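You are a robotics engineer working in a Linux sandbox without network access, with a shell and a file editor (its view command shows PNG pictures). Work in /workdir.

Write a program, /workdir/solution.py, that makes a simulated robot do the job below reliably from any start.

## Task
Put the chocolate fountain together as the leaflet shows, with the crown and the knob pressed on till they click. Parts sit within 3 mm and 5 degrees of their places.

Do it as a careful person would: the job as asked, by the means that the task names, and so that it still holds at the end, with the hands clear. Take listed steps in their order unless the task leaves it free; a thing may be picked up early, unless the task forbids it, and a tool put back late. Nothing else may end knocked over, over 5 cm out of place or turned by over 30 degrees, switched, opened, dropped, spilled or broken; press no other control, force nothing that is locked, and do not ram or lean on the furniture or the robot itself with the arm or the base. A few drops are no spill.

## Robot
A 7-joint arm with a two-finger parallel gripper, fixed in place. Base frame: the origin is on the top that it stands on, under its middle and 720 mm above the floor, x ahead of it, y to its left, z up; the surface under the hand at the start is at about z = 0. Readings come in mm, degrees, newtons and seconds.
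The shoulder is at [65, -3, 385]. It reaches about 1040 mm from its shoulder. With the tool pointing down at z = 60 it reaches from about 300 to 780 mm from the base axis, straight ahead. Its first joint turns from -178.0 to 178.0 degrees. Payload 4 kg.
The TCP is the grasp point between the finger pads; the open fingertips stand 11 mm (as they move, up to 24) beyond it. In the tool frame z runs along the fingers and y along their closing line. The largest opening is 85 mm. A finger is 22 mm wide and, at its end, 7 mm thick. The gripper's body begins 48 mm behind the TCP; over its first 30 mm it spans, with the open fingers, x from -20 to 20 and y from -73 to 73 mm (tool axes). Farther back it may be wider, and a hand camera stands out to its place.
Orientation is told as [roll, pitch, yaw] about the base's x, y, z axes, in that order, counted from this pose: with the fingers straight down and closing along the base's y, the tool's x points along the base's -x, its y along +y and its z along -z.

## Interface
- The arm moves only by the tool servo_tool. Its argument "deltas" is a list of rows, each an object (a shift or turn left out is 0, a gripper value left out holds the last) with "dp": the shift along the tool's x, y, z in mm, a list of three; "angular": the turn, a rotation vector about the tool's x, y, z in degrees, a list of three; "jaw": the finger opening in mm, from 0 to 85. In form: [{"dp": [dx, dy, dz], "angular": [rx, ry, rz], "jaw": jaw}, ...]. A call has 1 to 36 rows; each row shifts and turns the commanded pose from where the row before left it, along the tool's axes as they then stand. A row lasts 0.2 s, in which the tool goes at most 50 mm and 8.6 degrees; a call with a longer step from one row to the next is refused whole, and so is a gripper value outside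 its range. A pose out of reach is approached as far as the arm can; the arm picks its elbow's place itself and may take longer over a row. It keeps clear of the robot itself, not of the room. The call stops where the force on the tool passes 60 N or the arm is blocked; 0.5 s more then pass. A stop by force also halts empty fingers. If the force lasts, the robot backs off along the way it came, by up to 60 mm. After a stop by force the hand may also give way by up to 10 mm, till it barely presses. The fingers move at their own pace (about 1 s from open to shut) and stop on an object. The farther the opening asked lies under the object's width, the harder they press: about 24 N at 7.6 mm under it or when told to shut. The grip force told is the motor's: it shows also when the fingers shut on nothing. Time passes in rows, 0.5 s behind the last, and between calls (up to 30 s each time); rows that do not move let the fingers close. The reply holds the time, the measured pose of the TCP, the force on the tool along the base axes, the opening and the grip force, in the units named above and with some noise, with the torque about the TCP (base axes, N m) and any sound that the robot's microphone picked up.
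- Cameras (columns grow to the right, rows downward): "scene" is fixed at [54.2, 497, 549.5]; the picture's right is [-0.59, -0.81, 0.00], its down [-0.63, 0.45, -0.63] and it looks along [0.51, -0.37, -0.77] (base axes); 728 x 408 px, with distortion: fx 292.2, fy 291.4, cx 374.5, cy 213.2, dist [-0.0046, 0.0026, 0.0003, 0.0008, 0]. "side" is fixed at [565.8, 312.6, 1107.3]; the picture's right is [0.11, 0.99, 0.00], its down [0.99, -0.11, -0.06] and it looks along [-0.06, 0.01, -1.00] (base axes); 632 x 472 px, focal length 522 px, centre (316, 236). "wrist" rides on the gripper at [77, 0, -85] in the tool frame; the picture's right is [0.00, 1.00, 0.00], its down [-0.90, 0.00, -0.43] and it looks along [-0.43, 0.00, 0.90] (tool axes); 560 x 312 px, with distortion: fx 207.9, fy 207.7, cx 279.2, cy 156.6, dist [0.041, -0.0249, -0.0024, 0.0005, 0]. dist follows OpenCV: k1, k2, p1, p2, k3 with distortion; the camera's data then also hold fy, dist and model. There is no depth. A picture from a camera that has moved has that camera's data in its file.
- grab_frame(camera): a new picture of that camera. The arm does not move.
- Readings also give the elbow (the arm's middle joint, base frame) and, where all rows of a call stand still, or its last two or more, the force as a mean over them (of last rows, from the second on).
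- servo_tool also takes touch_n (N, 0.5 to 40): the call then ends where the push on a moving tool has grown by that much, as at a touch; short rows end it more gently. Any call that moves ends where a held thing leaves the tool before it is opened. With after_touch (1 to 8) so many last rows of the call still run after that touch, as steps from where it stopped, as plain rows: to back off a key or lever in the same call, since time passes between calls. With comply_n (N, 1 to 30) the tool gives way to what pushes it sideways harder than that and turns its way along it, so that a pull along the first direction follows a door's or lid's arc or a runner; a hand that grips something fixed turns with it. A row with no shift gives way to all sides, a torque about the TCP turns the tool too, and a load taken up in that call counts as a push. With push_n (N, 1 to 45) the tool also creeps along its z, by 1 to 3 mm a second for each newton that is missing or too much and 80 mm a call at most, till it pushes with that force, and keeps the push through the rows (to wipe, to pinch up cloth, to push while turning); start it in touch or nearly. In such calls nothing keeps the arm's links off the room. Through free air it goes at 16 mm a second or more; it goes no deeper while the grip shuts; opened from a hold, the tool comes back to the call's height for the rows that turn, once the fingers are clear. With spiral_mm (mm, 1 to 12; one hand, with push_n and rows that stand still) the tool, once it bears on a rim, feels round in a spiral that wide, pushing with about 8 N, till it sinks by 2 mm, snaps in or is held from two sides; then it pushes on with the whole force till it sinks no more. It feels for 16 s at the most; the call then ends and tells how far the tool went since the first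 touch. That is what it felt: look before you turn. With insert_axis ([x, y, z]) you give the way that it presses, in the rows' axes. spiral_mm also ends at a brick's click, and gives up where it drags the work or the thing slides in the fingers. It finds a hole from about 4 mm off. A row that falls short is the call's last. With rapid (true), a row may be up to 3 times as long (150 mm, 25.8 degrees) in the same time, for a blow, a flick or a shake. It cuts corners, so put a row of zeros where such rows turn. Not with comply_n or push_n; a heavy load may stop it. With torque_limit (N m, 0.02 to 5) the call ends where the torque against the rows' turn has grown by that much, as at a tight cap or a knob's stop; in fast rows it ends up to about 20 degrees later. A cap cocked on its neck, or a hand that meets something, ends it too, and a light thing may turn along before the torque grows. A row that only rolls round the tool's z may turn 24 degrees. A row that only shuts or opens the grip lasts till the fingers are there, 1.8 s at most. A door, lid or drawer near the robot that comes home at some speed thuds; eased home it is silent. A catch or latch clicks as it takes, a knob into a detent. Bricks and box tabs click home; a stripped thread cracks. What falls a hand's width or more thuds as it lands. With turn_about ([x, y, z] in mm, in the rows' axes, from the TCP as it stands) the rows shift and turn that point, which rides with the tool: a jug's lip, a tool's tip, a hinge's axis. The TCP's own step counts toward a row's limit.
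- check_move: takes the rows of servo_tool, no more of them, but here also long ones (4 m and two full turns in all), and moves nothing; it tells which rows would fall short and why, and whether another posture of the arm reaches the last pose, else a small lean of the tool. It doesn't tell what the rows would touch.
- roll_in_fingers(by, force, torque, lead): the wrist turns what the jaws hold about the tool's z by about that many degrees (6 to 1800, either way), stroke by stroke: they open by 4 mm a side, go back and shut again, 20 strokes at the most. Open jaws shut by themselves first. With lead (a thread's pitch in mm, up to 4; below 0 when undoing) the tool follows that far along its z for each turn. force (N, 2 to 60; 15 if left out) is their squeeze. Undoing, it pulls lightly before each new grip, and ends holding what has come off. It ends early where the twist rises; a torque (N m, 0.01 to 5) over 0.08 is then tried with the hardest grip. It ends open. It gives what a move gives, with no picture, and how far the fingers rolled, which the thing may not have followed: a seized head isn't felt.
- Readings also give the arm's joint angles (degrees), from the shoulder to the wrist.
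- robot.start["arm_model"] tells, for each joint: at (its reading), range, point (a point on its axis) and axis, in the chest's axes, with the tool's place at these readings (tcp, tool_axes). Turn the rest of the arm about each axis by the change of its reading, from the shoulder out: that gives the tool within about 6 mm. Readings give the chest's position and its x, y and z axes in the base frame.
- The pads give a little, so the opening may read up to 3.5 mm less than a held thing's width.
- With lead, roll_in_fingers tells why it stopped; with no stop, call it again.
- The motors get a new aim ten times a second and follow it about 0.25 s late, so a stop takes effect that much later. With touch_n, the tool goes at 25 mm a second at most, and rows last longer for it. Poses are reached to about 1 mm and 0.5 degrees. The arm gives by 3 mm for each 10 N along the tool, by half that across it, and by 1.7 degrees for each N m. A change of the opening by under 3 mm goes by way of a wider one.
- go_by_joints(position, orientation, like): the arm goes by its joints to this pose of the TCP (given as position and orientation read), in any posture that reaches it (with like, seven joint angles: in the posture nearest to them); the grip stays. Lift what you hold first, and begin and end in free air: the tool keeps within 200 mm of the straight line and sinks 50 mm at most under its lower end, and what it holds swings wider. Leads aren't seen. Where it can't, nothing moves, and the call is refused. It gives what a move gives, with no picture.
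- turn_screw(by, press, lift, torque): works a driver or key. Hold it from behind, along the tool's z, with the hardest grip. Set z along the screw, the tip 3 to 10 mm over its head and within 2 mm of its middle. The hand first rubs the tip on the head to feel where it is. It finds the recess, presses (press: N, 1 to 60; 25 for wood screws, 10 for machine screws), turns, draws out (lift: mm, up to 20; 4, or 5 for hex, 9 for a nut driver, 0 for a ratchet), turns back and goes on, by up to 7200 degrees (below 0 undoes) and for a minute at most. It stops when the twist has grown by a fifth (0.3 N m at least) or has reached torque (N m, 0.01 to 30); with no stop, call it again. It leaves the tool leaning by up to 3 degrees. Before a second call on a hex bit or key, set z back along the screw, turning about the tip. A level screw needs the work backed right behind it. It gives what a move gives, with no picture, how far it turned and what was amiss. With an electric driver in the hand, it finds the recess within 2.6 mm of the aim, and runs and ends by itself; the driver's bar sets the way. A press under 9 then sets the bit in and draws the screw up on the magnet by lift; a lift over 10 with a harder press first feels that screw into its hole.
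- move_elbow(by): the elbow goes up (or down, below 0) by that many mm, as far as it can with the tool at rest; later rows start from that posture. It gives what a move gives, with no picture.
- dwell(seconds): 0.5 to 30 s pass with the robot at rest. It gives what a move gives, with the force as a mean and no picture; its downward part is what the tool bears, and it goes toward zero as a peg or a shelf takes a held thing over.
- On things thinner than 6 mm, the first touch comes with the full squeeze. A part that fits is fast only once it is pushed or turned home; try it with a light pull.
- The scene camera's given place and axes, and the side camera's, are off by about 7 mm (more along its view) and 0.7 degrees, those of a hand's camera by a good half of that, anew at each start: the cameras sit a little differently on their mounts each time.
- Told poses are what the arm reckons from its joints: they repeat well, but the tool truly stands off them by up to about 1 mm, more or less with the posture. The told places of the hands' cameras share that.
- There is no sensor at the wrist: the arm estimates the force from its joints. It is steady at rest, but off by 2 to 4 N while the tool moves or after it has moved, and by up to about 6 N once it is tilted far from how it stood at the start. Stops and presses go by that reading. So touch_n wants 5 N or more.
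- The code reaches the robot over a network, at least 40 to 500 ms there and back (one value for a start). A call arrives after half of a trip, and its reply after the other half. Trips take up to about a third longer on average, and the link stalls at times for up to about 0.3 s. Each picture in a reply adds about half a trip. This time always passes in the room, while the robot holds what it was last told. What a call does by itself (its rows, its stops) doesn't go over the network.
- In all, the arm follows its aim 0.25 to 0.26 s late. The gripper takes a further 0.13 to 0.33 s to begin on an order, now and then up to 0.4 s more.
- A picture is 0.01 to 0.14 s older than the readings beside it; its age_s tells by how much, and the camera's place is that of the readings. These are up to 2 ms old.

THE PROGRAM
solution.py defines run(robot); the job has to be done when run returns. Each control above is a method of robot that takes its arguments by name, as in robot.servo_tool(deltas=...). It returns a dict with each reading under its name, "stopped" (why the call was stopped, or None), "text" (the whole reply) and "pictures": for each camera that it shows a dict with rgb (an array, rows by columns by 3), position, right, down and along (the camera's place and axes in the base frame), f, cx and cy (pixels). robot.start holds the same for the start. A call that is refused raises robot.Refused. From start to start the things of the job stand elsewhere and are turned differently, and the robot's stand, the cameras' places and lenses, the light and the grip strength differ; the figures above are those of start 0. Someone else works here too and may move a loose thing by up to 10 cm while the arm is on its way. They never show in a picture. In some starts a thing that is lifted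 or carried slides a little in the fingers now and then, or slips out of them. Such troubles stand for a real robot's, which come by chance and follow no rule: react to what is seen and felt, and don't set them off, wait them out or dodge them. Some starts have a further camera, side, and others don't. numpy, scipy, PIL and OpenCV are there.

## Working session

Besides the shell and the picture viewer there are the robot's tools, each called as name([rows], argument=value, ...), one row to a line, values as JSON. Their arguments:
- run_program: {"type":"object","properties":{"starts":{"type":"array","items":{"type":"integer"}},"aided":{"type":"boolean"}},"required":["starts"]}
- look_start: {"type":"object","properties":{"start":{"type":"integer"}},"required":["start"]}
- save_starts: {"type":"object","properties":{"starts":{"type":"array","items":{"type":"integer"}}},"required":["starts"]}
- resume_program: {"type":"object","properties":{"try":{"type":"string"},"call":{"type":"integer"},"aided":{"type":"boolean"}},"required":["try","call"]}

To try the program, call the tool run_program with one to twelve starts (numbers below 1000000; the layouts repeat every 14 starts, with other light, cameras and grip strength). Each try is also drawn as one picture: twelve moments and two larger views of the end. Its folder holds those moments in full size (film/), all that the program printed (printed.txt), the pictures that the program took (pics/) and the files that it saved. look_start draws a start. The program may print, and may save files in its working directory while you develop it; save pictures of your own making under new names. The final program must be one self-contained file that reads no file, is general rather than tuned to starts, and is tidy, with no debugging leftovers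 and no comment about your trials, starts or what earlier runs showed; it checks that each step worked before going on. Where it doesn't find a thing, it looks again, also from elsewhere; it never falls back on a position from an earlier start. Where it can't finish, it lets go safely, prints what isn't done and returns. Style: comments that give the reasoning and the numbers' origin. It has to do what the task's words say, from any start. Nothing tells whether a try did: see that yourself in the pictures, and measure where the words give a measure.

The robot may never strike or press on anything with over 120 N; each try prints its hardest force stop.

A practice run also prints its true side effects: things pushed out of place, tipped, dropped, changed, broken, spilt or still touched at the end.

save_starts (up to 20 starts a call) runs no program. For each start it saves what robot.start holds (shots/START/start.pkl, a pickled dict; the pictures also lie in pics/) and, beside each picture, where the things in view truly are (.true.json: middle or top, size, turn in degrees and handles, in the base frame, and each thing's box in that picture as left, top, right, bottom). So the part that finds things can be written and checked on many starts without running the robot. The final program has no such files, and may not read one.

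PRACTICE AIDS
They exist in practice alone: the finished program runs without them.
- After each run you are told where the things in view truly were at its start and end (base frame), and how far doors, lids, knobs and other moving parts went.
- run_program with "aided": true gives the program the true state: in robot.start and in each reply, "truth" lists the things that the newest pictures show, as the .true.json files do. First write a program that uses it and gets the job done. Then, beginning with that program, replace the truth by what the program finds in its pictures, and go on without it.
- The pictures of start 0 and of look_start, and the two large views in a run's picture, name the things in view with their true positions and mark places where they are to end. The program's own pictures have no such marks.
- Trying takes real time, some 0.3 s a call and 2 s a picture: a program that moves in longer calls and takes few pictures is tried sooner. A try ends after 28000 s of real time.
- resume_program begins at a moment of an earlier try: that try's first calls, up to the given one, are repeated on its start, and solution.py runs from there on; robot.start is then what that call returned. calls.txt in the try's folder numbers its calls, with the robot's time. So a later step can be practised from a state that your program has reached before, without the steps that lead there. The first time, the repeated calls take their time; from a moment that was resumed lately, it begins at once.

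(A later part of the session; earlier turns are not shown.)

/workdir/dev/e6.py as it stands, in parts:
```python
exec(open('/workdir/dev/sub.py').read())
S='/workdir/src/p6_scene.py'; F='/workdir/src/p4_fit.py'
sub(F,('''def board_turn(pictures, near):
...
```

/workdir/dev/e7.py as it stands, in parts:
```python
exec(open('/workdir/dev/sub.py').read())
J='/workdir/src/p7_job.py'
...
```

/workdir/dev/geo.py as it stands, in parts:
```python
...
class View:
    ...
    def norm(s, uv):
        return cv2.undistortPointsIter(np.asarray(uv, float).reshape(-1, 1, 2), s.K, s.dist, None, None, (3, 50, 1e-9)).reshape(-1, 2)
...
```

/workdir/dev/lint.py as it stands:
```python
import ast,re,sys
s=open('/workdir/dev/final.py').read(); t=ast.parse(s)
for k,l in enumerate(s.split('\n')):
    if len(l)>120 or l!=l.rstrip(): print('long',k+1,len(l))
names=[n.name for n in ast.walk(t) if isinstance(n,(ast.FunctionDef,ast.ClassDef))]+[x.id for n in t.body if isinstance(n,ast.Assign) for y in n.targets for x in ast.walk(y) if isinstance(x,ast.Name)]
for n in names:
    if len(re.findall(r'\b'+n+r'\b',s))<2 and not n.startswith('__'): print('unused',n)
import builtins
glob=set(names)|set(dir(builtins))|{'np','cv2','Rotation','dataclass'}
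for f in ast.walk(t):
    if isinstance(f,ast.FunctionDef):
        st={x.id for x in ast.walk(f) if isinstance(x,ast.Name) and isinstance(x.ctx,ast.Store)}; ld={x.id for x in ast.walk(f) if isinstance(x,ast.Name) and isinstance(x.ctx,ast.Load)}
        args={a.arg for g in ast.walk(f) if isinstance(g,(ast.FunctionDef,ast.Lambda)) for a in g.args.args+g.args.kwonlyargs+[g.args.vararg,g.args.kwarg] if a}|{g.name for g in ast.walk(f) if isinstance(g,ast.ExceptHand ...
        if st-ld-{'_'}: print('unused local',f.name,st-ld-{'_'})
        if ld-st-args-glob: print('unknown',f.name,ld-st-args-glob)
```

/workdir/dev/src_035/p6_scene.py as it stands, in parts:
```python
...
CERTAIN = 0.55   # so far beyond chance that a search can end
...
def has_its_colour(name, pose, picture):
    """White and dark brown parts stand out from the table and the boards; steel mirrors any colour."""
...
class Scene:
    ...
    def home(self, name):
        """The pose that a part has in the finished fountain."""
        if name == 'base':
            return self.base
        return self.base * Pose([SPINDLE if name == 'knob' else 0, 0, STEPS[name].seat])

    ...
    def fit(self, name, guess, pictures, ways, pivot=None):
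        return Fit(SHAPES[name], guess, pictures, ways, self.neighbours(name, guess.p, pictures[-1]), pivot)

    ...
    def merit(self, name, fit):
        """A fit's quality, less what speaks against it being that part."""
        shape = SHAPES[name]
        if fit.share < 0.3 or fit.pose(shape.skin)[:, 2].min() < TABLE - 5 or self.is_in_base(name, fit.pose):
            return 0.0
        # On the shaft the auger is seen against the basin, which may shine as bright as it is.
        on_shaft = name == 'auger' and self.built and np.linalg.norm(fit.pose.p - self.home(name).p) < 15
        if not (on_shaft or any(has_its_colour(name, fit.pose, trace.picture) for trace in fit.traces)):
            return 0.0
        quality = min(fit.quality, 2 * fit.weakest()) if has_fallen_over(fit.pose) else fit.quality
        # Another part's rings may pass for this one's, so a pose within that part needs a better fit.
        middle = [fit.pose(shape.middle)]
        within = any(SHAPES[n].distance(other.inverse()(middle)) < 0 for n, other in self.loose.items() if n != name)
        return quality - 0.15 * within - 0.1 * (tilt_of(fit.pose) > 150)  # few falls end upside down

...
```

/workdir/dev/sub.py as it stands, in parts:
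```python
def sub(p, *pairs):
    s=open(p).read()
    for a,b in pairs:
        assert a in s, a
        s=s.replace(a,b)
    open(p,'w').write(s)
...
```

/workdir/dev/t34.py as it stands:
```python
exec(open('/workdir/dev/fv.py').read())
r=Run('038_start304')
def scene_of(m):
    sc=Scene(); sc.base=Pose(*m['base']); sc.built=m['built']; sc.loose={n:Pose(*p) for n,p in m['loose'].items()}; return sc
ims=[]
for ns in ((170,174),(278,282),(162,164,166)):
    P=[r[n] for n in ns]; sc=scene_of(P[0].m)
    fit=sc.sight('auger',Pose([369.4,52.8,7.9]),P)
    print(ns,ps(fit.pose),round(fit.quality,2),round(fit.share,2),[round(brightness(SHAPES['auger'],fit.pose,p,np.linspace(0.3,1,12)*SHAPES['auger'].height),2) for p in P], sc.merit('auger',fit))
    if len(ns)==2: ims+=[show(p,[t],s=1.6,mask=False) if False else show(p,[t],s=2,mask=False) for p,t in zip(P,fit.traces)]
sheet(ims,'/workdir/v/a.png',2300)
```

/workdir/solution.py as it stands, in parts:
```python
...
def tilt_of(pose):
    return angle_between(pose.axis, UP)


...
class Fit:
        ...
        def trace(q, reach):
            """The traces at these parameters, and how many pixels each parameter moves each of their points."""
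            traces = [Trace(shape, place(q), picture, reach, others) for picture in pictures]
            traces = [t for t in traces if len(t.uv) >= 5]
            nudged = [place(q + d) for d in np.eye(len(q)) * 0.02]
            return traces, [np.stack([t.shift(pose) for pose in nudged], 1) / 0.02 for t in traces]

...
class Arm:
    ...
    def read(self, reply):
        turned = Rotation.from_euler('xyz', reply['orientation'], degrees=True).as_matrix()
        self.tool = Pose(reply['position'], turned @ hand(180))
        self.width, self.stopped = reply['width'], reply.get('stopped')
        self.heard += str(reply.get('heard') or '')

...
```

```bash
cd /workdir && python3 - <<'E'
exec(open('/workdir/dev/sub.py').read())
sub('src/p6_scene.py',
("""        # On the shaft the auger is seen against the basin, which may shine as bright as it is.
        on_shaft = name == 'auger' and self.built and np.linalg.norm(fit.pose.p - self.home(name).p) < 15
        if not (on_shaft or any(has_its_colour(name, fit.pose, trace.picture) for trace in fit.traces)):
""","""        # A standing auger may be seen against a glare as bright as it is, above all on the shaft, over the basin.
        on_shaft = self.built and np.linalg.norm(fit.pose.p - self.home(name).p) < 15
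        by_outline = name == 'auger' and (on_shaft or (fit.quality > CERTAIN and tilt_of(fit.pose) < 5))
        if not (by_outline or any(has_its_colour(name, fit.pose, trace.picture) for trace in fit.traces)):
"""))
E
python3 dev/t34.py; bash dev/build.sh final; python3 dev/lint.py | grep -v unknown; diff dev/solution_035.py solution.py
```

```text
(170, 174) [369.3  52.9   8.2] tilt 0 az 0 0.75 1.0 [np.float32(1.29), np.float32(1.25)] 0.7482381713854319
(278, 282) [369.3  53.    8.1] tilt 0 az 0 0.72 1.0 [np.float32(1.31), np.float32(1.29)] 0.717902410370299
(162, 164, 166) [369.4  52.8   7.9] tilt 0 az 0 0.74 1.0 [np.float32(1.56), np.float32(1.32), np.float32(1.43)] 0.7381202345909197
1635 dev/final.py
635c635
<         full = max(np.linalg.norm(shift) / pace, np.linalg.norm(spin) / 8.0, 0.01)  # a row turns 8.6 degrees at most
---
>         full = max(np.linalg.norm(shift) / pace, np.linalg.norm(spin) / min(pace, 8), 0.01)  # a row may turn by 8.6
644c644
<         """Move by a shift and a turn (base axes), at `pace` mm a row. Tells whether it got to the end."""
---
>         """Move by a shift and a turn (base axes), at `pace` mm or degrees a row. Tells whether it got to the end."""
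833,835c833,836
<         # On the shaft the auger is seen against the basin, which may shine as bright as it is.
<         on_shaft = name == 'auger' and self.built and np.linalg.norm(fit.pose.p - self.home(name).p) < 15
<         if not (on_shaft or any(has_its_colour(name, fit.pose, trace.picture) for trace in fit.traces)):
---
>         # A standing auger may be seen against a glare as bright as it is, above all on the shaft, over the basin.
>         on_shaft = self.built and np.linalg.norm(fit.pose.p - self.home(name).p) < 15
>         by_outline = name == 'auger' and (on_shaft or (fit.quality > CERTAIN and tilt_of(fit.pose) < 5))
>         if not (by_outline or any(has_its_colour(name, fit.pose, trace.picture) for trace in fit.traces)):
1078c1079,1080
< TWISTS = (9, -9, 18, -18, 27, -27, 36, -36, 45)  # a quarter turn, in steps of the play of the auger's square socket
---
> SLACK = 11     # the auger's square socket can turn this far each way on the shaft
> TWISTS = (9, -9, 18, -18, 27, -27, 36, -36, 45)  # a quarter turn, in steps within that slack
1392c1394
<     def let_go(self):
---
>     def let_go(self, ease=2.5):
1396c1398
<         self.move(arm.tool.shifted(UP * 2.5))  # take the load off, so that the fingers don't drag the part
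---
>         self.move(arm.tool.shifted(UP * ease))  # take the load off, so that the fingers don't drag the part
1488a1491,1498
>     def square_up(self):
>         """Turn the auger to the middle of its slack, since it could sit more than 5 degrees off and that doesn't show.
> 
>         First it goes to one end, where the pads slide round its thin rod at a harmless 0.15 N m, then halfway back.
>         """
>         for degrees in (2 * SLACK, -SLACK):
>             self.move(self.arm.tool.turned(UP * degrees, about=self.scene.base.p), pace=2)
> 
1515c1525,1529
<         self.let_go()
---
>         if name == 'auger':
>             self.square_up()
>             self.let_go(ease=0)  # lifted at all, it would spin as it dropped back
>         else:
>             self.let_go()
```

run_program(starts=[224,225,226,227,228,229,230,231,232,233,234,235])

```text
start 224: the program ran to its end; ended at 611 s after 287 calls; force stops 0; side effects: none; picture: runs/039_start224/film.png
truly, at the start (base frame, mm): chocolate fountain base middle [380.0, 332.0, 43.0], turned 81.0 degrees; fountain basin middle [370.0, 55.0, 27.0], turned 90.0 degrees; fountain auger middle [515.0, 33.0, 92.0], turned 90.0 degrees; fountain tower middle [515.0, -38.0, 92.0], turned 90.0 degrees; largest fountain tier middle [345.0, 573.0, 22.0], turned 97.0 degrees; large fountain tier middle [474.0, 718.0, 22.0], turned 97.0 degrees; small fountain tier middle [491.0, 581.0, 22.0], turned 97.0 degrees; smallest fountain tier middle [324.0, 712.0, 22.0], turned 97.0 degrees; fountain crown middle [515.0, 98.0, 21.0], turned 90.0 degrees; control knob middle [515.0, 165.0, 19.0], turned 90.0 degrees; leaflet middle [106.0, 423.0, 133.0], turned 88.0 degrees; teal drying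 board middle [408.0, 641.0, 5.0], turned 97.0 degrees; blue drying board middle [415.0, 55.0, 12.0], turned 90.0 degrees
truly, at the end (base frame, mm): chocolate fountain base middle [380.0, 331.0, 43.0], turned 81.0 degrees; fountain basin middle [349.0, 336.0, 78.0], turned 119.0 degrees; fountain auger middle [348.0, 336.0, 155.0], turned 81.0 degrees; fountain tower middle [349.0, 336.0, 147.0], turned 139.0 degrees; largest fountain tier middle [348.0, 336.0, 113.0], turned 56.0 degrees; large fountain tier middle [349.0, 336.0, 141.0], turned 117.0 degrees; small fountain tier middle [348.0, 336.0, 169.0], turned 75.0 degrees; smallest fountain tier middle [349.0, 336.0, 197.0], turned -3.0 degrees; fountain crown middle [349.0, 336.0, 233.0], turned 97.0 degrees; control knob middle [459.0, 319.0, 40.0], turned 61.0 degrees; blue drying board middle [415.0, 55.0, 12.0], turned 90.0 degrees; leaflet middle [106.0, 423.0, 133.0], turned 88.0 degrees
Fitting the smallest tier: the smallest tier does not sit right.
The fountain is put together.

start 225: the program ran to its end; ended at 553 s after 280 calls; force stops 0; side effects: none; picture: runs/039_start225/film.png
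truly, at the start (base frame, mm): chocolate fountain base middle [410.0, 362.0, 43.0], turned 60.0 degrees; fountain basin middle [369.0, 46.0, 27.0], turned 93.0 degrees; fountain auger middle [515.0, 31.0, 92.0], turned 93.0 degrees; fountain tower middle [519.0, -40.0, 92.0], turned 93.0 degrees; largest fountain tier middle [345.0, 601.0, 22.0], turned 87.0 degrees; large fountain tier middle [496.0, 722.0, 22.0], turned 87.0 degrees; small fountain tier middle [489.0, 584.0, 22.0], turned 87.0 degrees; smallest fountain tier middle [347.0, 741.0, 22.0], turned 87.0 degrees; fountain crown middle [512.0, 96.0, 21.0], turned 93.0 degrees; control knob middle [509.0, 163.0, 19.0], turned 93.0 degrees; blue drying board middle [414.0, 48.0, 12.0], turned 93.0 degrees
truly, at the end (base frame, mm): chocolate fountain base middle [410.0, 362.0, 43.0], turned 60.0 degrees; fountain basin middle [383.0, 378.0, 78.0], turned 102.0 degrees; fountain auger middle [383.0, 378.0, 155.0], turned 60.0 degrees; fountain tower middle [384.0, 378.0, 147.0], turned 142.0 degrees; largest fountain tier middle [384.0, 378.0, 113.0], turned -4.0 degrees; large fountain tier middle [384.0, 377.0, 141.0], turned 76.0 degrees; small fountain tier middle [384.0, 378.0, 169.0], turned 106.0 degrees; smallest fountain tier middle [383.0, 378.0, 197.0], turned 46.0 degrees; fountain crown middle [384.0, 378.0, 233.0], turned 102.0 degrees; control knob middle [479.0, 322.0, 40.0], turned 44.0 degrees; blue drying board middle [414.0, 48.0, 12.0], turned 93.0 degrees; leaflet middle [137.0, 477.0, 133.0], turned 94.0 degrees
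The fountain is put together.

start 226: the program ran to its end; ended at 467 s after 272 calls; force stops 0; side effects: none; picture: runs/039_start226/film.png
truly, at the start (base frame, mm): chocolate fountain base middle [420.0, 346.0, 43.0], turned 71.0 degrees; fountain basin middle [369.0, 53.0, 27.0], turned 93.0 degrees; fountain auger middle [514.0, 39.0, 92.0], turned 93.0 degrees; fountain tower middle [518.0, -32.0, 92.0], turned 93.0 degrees; largest fountain tier middle [327.0, 602.0, 22.0], turned 84.0 degrees; large fountain tier middle [484.0, 714.0, 22.0], turned 84.0 degrees; small fountain tier middle [470.0, 577.0, 22.0], turned 84.0 degrees; smallest fountain tier middle [336.0, 742.0, 22.0], turned 84.0 degrees; fountain crown middle [511.0, 103.0, 21.0], turned 93.0 degrees; control knob middle [508.0, 170.0, 19.0], turned 93.0 degrees; leaflet middle [108.0, 450.0, 133.0], turned 88.0 degrees; blue drying board middle [413.0, 56.0, 12.0], turned 93.0 degrees; teal drying board middle [403.0, 654.0, 5.0], turned 84.0 degrees
truly, at the end (base frame, mm): chocolate fountain base middle [420.0, 346.0, 43.0], turned 71.0 degrees; fountain basin middle [390.0, 356.0, 78.0], turned 111.0 degrees; fountain auger middle [390.0, 357.0, 155.0], turned 72.0 degrees; fountain tower middle [390.0, 356.0, 147.0], turned 143.0 degrees; largest fountain tier middle [389.0, 356.0, 113.0], turned -16.0 degrees; large fountain tier middle [390.0, 356.0, 141.0], turned 53.0 degrees; small fountain tier middle [390.0, 356.0, 169.0], turned 83.0 degrees; smallest fountain tier middle [389.0, 357.0, 197.0], turned 43.0 degrees; fountain crown middle [390.0, 356.0, 233.0], turned 102.0 degrees; control knob middle [496.0, 321.0, 40.0], turned 53.0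 degrees; blue drying board middle [413.0, 56.0, 12.0], turned 93.0 degrees
The fountain is put together.

start 227: the program ran to its end; ended at 556 s after 304 calls; force stops 0; side effects: none; picture: runs/039_start227/film.png
truly, at the start (base frame, mm): chocolate fountain base middle [421.0, 366.0, 43.0], turned 86.0 degrees; fountain basin middle [366.0, 46.0, 27.0], turned 99.0 degrees; fountain auger middle [513.0, 46.0, 92.0], turned 99.0 degrees; fountain tower middle [523.0, -25.0, 92.0], turned 99.0 degrees; largest fountain tier middle [339.0, 602.0, 22.0], turned 90.0 degrees; large fountain tier middle [484.0, 730.0, 22.0], turned 90.0 degrees; small fountain tier middle [484.0, 592.0, 22.0], turned 90.0 degrees; smallest fountain tier middle [334.0, 742.0, 22.0], turned 90.0 degrees; fountain crown middle [503.0, 110.0, 21.0], turned 99.0 degrees; control knob middle [493.0, 176.0, 19.0], turned 99.0 degrees; blue drying board middle [410.0, 53.0, 12.0], turned 99.0 degrees
truly, at the end (base frame, mm): chocolate fountain base middle [421.0, 366.0, 43.0], turned 85.0 degrees; fountain basin middle [389.0, 369.0, 78.0], turned 88.0 degrees; fountain auger middle [389.0, 369.0, 155.0], turned 85.0 degrees; fountain tower middle [389.0, 370.0, 147.0], turned 149.0 degrees; largest fountain tier middle [388.0, 370.0, 113.0], turned -2.0 degrees; large fountain tier middle [389.0, 370.0, 141.0], turned 68.0 degrees; small fountain tier middle [389.0, 370.0, 169.0], turned 86.0 degrees; smallest fountain tier middle [389.0, 370.0, 197.0], turned 35.0 degrees; fountain crown middle [389.0, 370.0, 233.0], turned 97.0 degrees; control knob middle [500.0, 360.0, 40.0], turned 78.0 degrees; teal drying board middle [409.0, 662.0, 5.0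], turned 90.0 degrees
The fountain is put together.

start 228: the program ran to its end; ended at 535 s after 317 calls; force stops 0; side effects: none; picture: runs/039_start228/film.png
truly, at the start (base frame, mm): chocolate fountain base middle [412.0, 363.0, 43.0], turned 61.0 degrees; fountain basin middle [361.0, 41.0, 27.0], turned 96.0 degrees; fountain auger middle [507.0, 34.0, 92.0], turned 96.0 degrees; fountain tower middle [515.0, -36.0, 92.0], turned 96.0 degrees; largest fountain tier middle [336.0, 582.0, 22.0], turned 88.0 degrees; large fountain tier middle [485.0, 705.0, 22.0], turned 88.0 degrees; small fountain tier middle [481.0, 567.0, 22.0], turned 88.0 degrees; smallest fountain tier middle [336.0, 722.0, 22.0], turned 88.0 degrees; fountain crown middle [501.0, 99.0, 21.0], turned 96.0 degrees; control knob middle [494.0, 166.0, 19.0], turned 96.0 degrees; leaflet middle [107.0, 408.0, 133.0], turned 88.0 degrees; teal drying board middle [408.0, 640.0, 5.0], turned 88.0 degrees
truly, at the end (base frame, mm): chocolate fountain base middle [412.0, 363.0, 43.0], turned 61.0 degrees; fountain basin middle [384.0, 379.0, 78.0], turned 105.0 degrees; fountain auger middle [384.0, 379.0, 155.0], turned 59.0 degrees; fountain tower middle [383.0, 379.0, 147.0], turned -168.0 degrees; largest fountain tier middle [383.0, 378.0, 113.0], turned -12.0 degrees; large fountain tier middle [383.0, 379.0, 141.0], turned 78.0 degrees; small fountain tier middle [384.0, 379.0, 169.0], turned 127.0 degrees; smallest fountain tier middle [384.0, 379.0, 197.0], turned 36.0 degrees; fountain crown middle [383.0, 379.0, 233.0], turned 95.0 degrees; control knob middle [482.0, 324.0, 40.0], turned 48.0 degrees; blue drying board middle [406.0,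 46.0, 12.0], turned 96.0 degrees; leaflet middle [107.0, 408.0, 133.0], turned 88.0 degrees
Fitting the tower: the tower slipped out of the fingers.
The fountain is put together.

start 229: the program ran to its end; ended at 500 s after 272 calls; force stops 0; side effects: none; picture: runs/039_start229/film.png
truly, at the start (base frame, mm): chocolate fountain base middle [382.0, 399.0, 43.0], turned 70.0 degrees; fountain basin middle [370.0, 55.0, 27.0], turned 90.0 degrees; fountain auger middle [515.0, 33.0, 92.0], turned 90.0 degrees; fountain tower middle [515.0, -38.0, 92.0], turned 90.0 degrees; largest fountain tier middle [320.0, 602.0, 22.0], turned 90.0 degrees; large fountain tier middle [465.0, 730.0, 22.0], turned 90.0 degrees; small fountain tier middle [465.0, 592.0, 22.0], turned 90.0 degrees; smallest fountain tier middle [315.0, 742.0, 22.0], turned 90.0 degrees; fountain crown middle [515.0, 98.0, 21.0], turned 90.0 degrees; control knob middle [515.0, 165.0, 19.0], turned 90.0 degrees; blue drying board middle [415.0, 55.0, 12.0], turned 90.0 degrees
truly, at the end (base frame, mm): chocolate fountain base middle [382.0, 399.0, 43.0], turned 70.0 degrees; fountain basin middle [352.0, 410.0, 78.0], turned 109.0 degrees; fountain auger middle [352.0, 410.0, 155.0], turned 70.0 degrees; fountain tower middle [352.0, 410.0, 147.0], turned 139.0 degrees; largest fountain tier middle [352.0, 410.0, 113.0], turned -11.0 degrees; large fountain tier middle [352.0, 409.0, 141.0], turned 79.0 degrees; small fountain tier middle [353.0, 409.0, 169.0], turned 128.0 degrees; smallest fountain tier middle [352.0, 410.0, 197.0], turned 19.0 degrees; fountain crown middle [352.0, 410.0, 233.0], turned 99.0 degrees; control knob middle [457.0, 372.0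, 40.0], turned 50.0 degrees; leaflet middle [90.0, 364.0, 133.0], turned 91.0 degrees; teal drying board middle [390.0, 662.0, 5.0], turned 90.0 degrees; blue drying board middle [415.0, 55.0, 12.0], turned 90.0 degrees
The fountain is put together.

start 230: the program ran to its end; ended at 559 s after 310 calls; force stops 0; side effects: none; picture: runs/039_start230/film.png
truly, at the start (base frame, mm): chocolate fountain base middle [408.0, 402.0, 43.0], turned 76.0 degrees; fountain basin middle [366.0, 53.0, 27.0], turned 92.0 degrees; fountain auger middle [512.0, 36.0, 92.0], turned 92.0 degrees; fountain tower middle [514.0, -35.0, 92.0], turned 92.0 degrees; largest fountain tier middle [331.0, 617.0, 22.0], turned 87.0 degrees; large fountain tier middle [482.0, 738.0, 22.0], turned 87.0 degrees; small fountain tier middle [476.0, 601.0, 22.0], turned 87.0 degrees; smallest fountain tier middle [333.0, 757.0, 22.0], turned 87.0 degrees; fountain crown middle [510.0, 101.0, 21.0], turned 92.0 degrees; control knob middle [508.0, 168.0, 19.0], turned 92.0 degrees; blue drying board middle [411.0, 55.0, 12.0], turned 92.0 degrees
truly, at the end (base frame, mm): chocolate fountain base middle [408.0, 401.0, 43.0], turned 75.0 degrees; fountain basin middle [377.0, 409.0, 78.0], turned 105.0 degrees; fountain auger middle [377.0, 409.0, 155.0], turned 77.0 degrees; fountain tower middle [377.0, 408.0, 147.0], turned 143.0 degrees; largest fountain tier middle [377.0, 409.0, 113.0], turned -19.0 degrees; large fountain tier middle [377.0, 409.0, 141.0], turned 71.0 degrees; small fountain tier middle [377.0, 408.0, 169.0], turned 125.0 degrees; smallest fountain tier middle [377.0, 408.0, 197.0], turned 28.0 degrees; fountain crown middle [377.0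, 408.0, 233.0], turned 100.0 degrees; control knob middle [485.0, 381.0, 40.0], turned 62.0 degrees; teal drying board middle [404.0, 674.0, 5.0], turned 87.0 degrees
Fitting the largest tier: the largest tier slipped out of the fingers.
The fountain is put together.

start 231: the program ran to its end; ended at 506 s after 272 calls; force stops 0; side effects: none; picture: runs/039_start231/film.png
truly, at the start (base frame, mm): chocolate fountain base middle [402.0, 346.0, 43.0], turned 120.0 degrees; fountain basin middle [360.0, 55.0, 27.0], turned 93.0 degrees; fountain auger middle [506.0, 40.0, 92.0], turned 93.0 degrees; fountain tower middle [509.0, -31.0, 92.0], turned 93.0 degrees; largest fountain tier middle [345.0, 575.0, 22.0], turned 91.0 degrees; large fountain tier middle [487.0, 705.0, 22.0], turned 91.0 degrees; small fountain tier middle [490.0, 567.0, 22.0], turned 91.0 degrees; smallest fountain tier middle [337.0, 715.0, 22.0], turned 91.0 degrees; fountain crown middle [503.0, 105.0, 21.0], turned 93.0 degrees; control knob middle [500.0, 172.0, 19.0], turned 93.0 degrees; blue drying board middle [405.0, 58.0, 12.0], turned 93.0 degrees
truly, at the end (base frame, mm): chocolate fountain base middle [402.0, 346.0, 43.0], turned 120.0 degrees; fountain basin middle [374.0, 330.0, 78.0], turned 162.0 degrees; fountain auger middle [374.0, 330.0, 155.0], turned 119.0 degrees; fountain tower middle [373.0, 330.0, 147.0], turned 147.0 degrees; largest fountain tier middle [373.0, 330.0, 113.0], turned 51.0 degrees; large fountain tier middle [373.0, 330.0, 141.0], turned 50.0 degrees; small fountain tier middle [373.0, 330.0, 169.0], turned 68.0 degrees; smallest fountain tier middle [373.0, 330.0, 197.0], turned 5.0 degrees; fountain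 crown middle [373.0, 330.0, 233.0], turned 102.0 degrees; control knob middle [471.0, 386.0, 40.0], turned 104.0 degrees; teal drying board middle [414.0, 636.0, 5.0], turned 91.0 degrees; leaflet middle [135.0, 481.0, 133.0], turned 87.0 degrees
The fountain is put together.

start 232: the program ran to its end; ended at 628 s after 310 calls; force stops 0; side effects: none; picture: runs/039_start232/film.png
truly, at the start (base frame, mm): chocolate fountain base middle [424.0, 361.0, 43.0], turned 94.0 degrees; fountain basin middle [365.0, 53.0, 27.0], turned 90.0 degrees; fountain auger middle [510.0, 32.0, 92.0], turned 90.0 degrees; fountain tower middle [510.0, -39.0, 92.0], turned 90.0 degrees; largest fountain tier middle [335.0, 570.0, 22.0], turned 93.0 degrees; large fountain tier middle [474.0, 705.0, 22.0], turned 93.0 degrees; small fountain tier middle [481.0, 567.0, 22.0], turned 93.0 degrees; smallest fountain tier middle [324.0, 710.0, 22.0], turned 93.0 degrees; fountain crown middle [510.0, 97.0, 21.0], turned 90.0 degrees; control knob middle [510.0, 164.0, 19.0], turned 90.0 degrees; leaflet middle [109.0, 409.0, 133.0], turned 92.0 degrees
truly, at the end (base frame, mm): chocolate fountain base middle [424.0, 361.0, 43.0], turned 94.0 degrees; fountain basin middle [392.0, 359.0, 78.0], turned 129.0 degrees; fountain auger middle [392.0, 359.0, 155.0], turned 92.0 degrees; fountain tower middle [392.0, 359.0, 147.0], turned 140.0 degrees; largest fountain tier middle [392.0, 359.0, 113.0], turned 13.0 degrees; large fountain tier middle [392.0, 359.0, 141.0], turned 91.0 degrees; small fountain tier middle [392.0, 359.0, 169.0], turned 121.0 degrees; smallest fountain tier middle [392.0, 359.0, 197.0], turned 32.0 degrees; fountain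 crown middle [392.0, 359.0, 233.0], turned 99.0 degrees; control knob middle [504.0, 366.0, 40.0], turned 86.0 degrees; teal drying board middle [403.0, 633.0, 5.0], turned 93.0 degrees
The fountain is put together.

start 233: the program ran to its end; ended at 473 s after 282 calls; force stops 0; side effects: none; picture: runs/039_start233/film.png
truly, at the start (base frame, mm): chocolate fountain base middle [383.0, 338.0, 43.0], turned 107.0 degrees; fountain basin middle [359.0, 54.0, 27.0], turned 93.0 degrees; fountain auger middle [505.0, 39.0, 92.0], turned 93.0 degrees; fountain tower middle [508.0, -32.0, 92.0], turned 93.0 degrees; largest fountain tier middle [341.0, 590.0, 22.0], turned 86.0 degrees; large fountain tier middle [495.0, 707.0, 22.0], turned 86.0 degrees; small fountain tier middle [485.0, 570.0, 22.0], turned 86.0 degrees; smallest fountain tier middle [346.0, 730.0, 22.0], turned 86.0 degrees; fountain crown middle [501.0, 104.0, 21.0], turned 93.0 degrees; control knob middle [498.0, 171.0, 19.0], turned 93.0 degrees; blue drying board middle [404.0, 56.0, 12.0], turned 93.0 degrees
truly, at the end (base frame, mm): chocolate fountain base middle [383.0, 338.0, 43.0], turned 107.0 degrees; fountain basin middle [353.0, 329.0, 78.0], turned 143.0 degrees; fountain auger middle [353.0, 329.0, 155.0], turned 108.0 degrees; fountain tower middle [354.0, 329.0, 147.0], turned 142.0 degrees; largest fountain tier middle [354.0, 329.0, 113.0], turned 55.0 degrees; large fountain tier middle [353.0, 329.0, 141.0], turned 104.0 degrees; small fountain tier middle [354.0, 329.0, 169.0], turned 125.0 degrees; smallest fountain tier middle [354.0, 329.0, 197.0], turned 15.0 degrees; fountain crown middle [354.0, 329.0, 233.0], turned 102.0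 degrees; control knob middle [460.0, 361.0, 40.0], turned 93.0 degrees; leaflet middle [115.0, 388.0, 133.0], turned 86.0 degrees; teal drying board middle [415.0, 645.0, 5.0], turned 86.0 degrees; blue drying board middle [404.0, 56.0, 12.0], turned 93.0 degrees
The fountain is put together.

start 234: the program ran to its end; ended at 566 s after 306 calls; force stops 0; side effects: none; picture: runs/039_start234/film.png
truly, at the start (base frame, mm): chocolate fountain base middle [442.0, 350.0, 43.0], turned 104.0 degrees; fountain basin middle [370.0, 54.0, 27.0], turned 91.0 degrees; fountain auger middle [515.0, 35.0, 92.0], turned 91.0 degrees; fountain tower middle [517.0, -36.0, 92.0], turned 91.0 degrees; largest fountain tier middle [343.0, 611.0, 22.0], turned 90.0 degrees; large fountain tier middle [489.0, 738.0, 22.0], turned 90.0 degrees; small fountain tier middle [488.0, 600.0, 22.0], turned 90.0 degrees; smallest fountain tier middle [339.0, 751.0, 22.0], turned 90.0 degrees; fountain crown middle [514.0, 100.0, 21.0], turned 91.0 degrees; control knob middle [513.0, 167.0, 19.0], turned 91.0 degrees; blue drying board middle [415.0, 55.0, 12.0], turned 91.0 degrees
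truly, at the end (base frame, mm): chocolate fountain base middle [442.0, 350.0, 43.0], turned 104.0 degrees; fountain basin middle [412.0, 342.0, 78.0], turned 136.0 degrees; fountain auger middle [412.0, 342.0, 155.0], turned 103.0 degrees; fountain tower middle [412.0, 342.0, 147.0], turned 131.0 degrees; largest fountain tier middle [413.0, 342.0, 113.0], turned 0.0 degrees; large fountain tier middle [412.0, 342.0, 141.0], turned 61.0 degrees; small fountain tier middle [412.0, 342.0, 169.0], turned 71.0 degrees; smallest fountain tier middle [413.0, 343.0, 197.0], turned 17.0 degrees; fountain crown middle [412.0, 342.0, 233.0], turned 108.0 degrees; control knob middle [520.0, 369.0, 40.0], turned 91.0 degrees; teal drying board middle [414.0, 671.0, 5.0], turned 90.0 degrees
Fitting the crown: the crown slipped out of the fingers.
The fountain is put together.

start 235: the program ran to its end; ended at 494 s after 277 calls; force stops 0; side effects: none; picture: runs/039_start235/film.png
truly, at the start (base frame, mm): chocolate fountain base middle [391.0, 375.0, 43.0], turned 87.0 degrees; fountain basin middle [355.0, 57.0, 27.0], turned 90.0 degrees; fountain auger middle [500.0, 36.0, 92.0], turned 90.0 degrees; fountain tower middle [501.0, -35.0, 92.0], turned 90.0 degrees; largest fountain tier middle [337.0, 551.0, 22.0], turned 96.0 degrees; large fountain tier middle [467.0, 694.0, 22.0], turned 96.0 degrees; small fountain tier middle [483.0, 557.0, 22.0], turned 96.0 degrees; smallest fountain tier middle [317.0, 689.0, 22.0], turned 96.0 degrees; fountain crown middle [499.0, 101.0, 21.0], turned 90.0 degrees; control knob middle [499.0, 168.0, 19.0], turned 90.0 degrees; blue drying board middle [400.0, 57.0, 12.0], turned 90.0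 degrees; leaflet middle [115.0, 456.0, 133.0], turned 96.0 degrees; teal drying board middle [400.0, 618.0, 5.0], turned 96.0 degrees
truly, at the end (base frame, mm): chocolate fountain base middle [391.0, 375.0, 43.0], turned 87.0 degrees; fountain basin middle [358.0, 377.0, 78.0], turned 120.0 degrees; fountain auger middle [359.0, 377.0, 155.0], turned 86.0 degrees; fountain tower middle [359.0, 376.0, 147.0], turned 139.0 degrees; largest fountain tier middle [359.0, 376.0, 113.0], turned 4.0 degrees; large fountain tier middle [358.0, 376.0, 141.0], turned 106.0 degrees; small fountain tier middle [358.0, 376.0, 169.0], turned 154.0 degrees; smallest fountain tier middle [358.0, 376.0, 197.0], turned 46.0 degrees; fountain crown middle [359.0, 376.0, 233.0], turned 98.0 degrees; control knob middle [471.0, 371.0, 40.0], turned 71.0 degrees; teal drying board middle [400.0, 618.0, 5.0], turned 96.0 degrees; leaflet middle [115.0, 456.0, 133.0], turned 96.0 degrees; blue drying board middle [400.0, 57.0, 12.0], turned 90.0 degrees
The fountain is put together.
```

View /workdir/runs/039_start224/film.png

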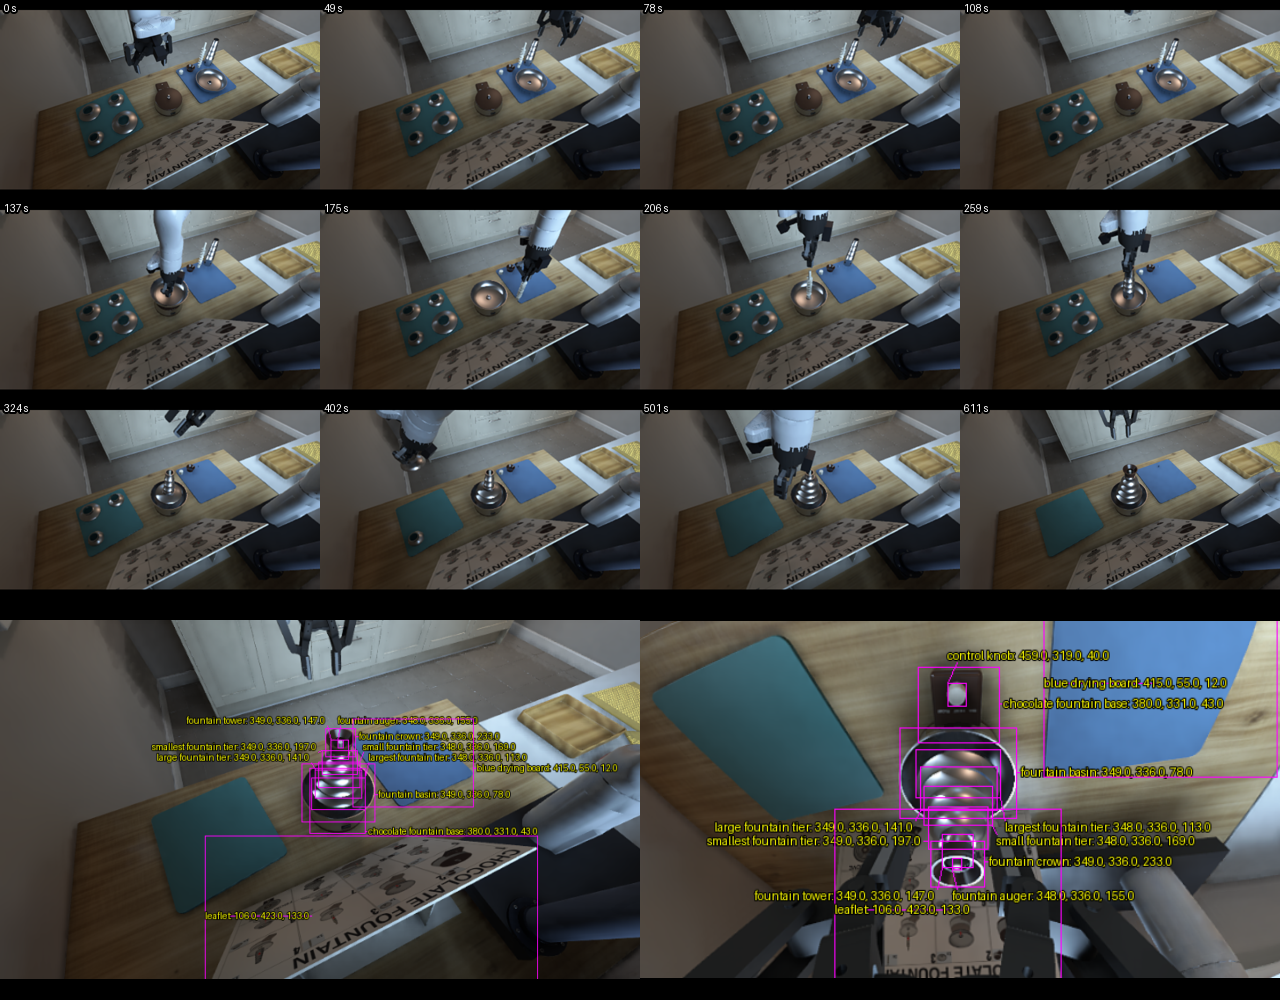

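```bash
cd /workdir && cp solution.py dev/solution_039.py && cp -r src dev/src_039 && ls runs/039_start224/pics/*.png | tail -22 | xargs -n1 basename | tr '\n' ' '; cat dev/pp.py
```

```text
230_wrist.png 236_wrist.png 240_wrist.png 247_wrist.png 249_wrist.png 256_wrist.png 260_wrist.png 262_wrist.png 264_wrist.png 267_wrist.png 270_wrist.png 272_wrist.png 278_wrist.png 282_wrist.png 290_wrist.png 292_wrist.png 301_wrist.png 307_wrist.png 310_wrist.png 319_wrist.png 321_wrist.png 328_wrist.png import sys,glob,os,cv2,numpy as np,json
d,a,b=sys.argv[1],int(sys.argv[2]),int(sys.argv[3]); s=float(sys.argv[4]) if len(sys.argv)>4 else 1
fs=sorted(glob.glob(f'/workdir/runs/{d}/pics/*_wrist.png'),key=lambda f:int(os.path.basename(f).split('_')[0]))
ims=[]
for f in fs:
    n=int(os.path.basename(f).split('_')[0])
    if a<=n<=b:
        im=(255*(cv2.imread(f)/255.)**0.75).astype(np.uint8)[::-1,::-1].copy(); im=cv2.resize(im,None,fx=s,fy=s,interpolation=cv2.INTER_CUBIC)
        j=json.load(open(f[:-3]+'json')); j=j.get('camera_data',j)
        cv2.putText(im,f"{n} {np.round(j['position']).astype(int).tolist()}",(4,16),0,0.5,(0,255,255),1); ims.append(im)
k=max(1,int(1700//ims[0].shape[1]))
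while len(ims)%k: ims.append(ims[0]*0)
cv2.imwrite('/workdir/v/a.png',np.vstack([np.hstack(ims[i:i+k]) for i in range(0,len(ims),k)]))
print(len(ims))
```

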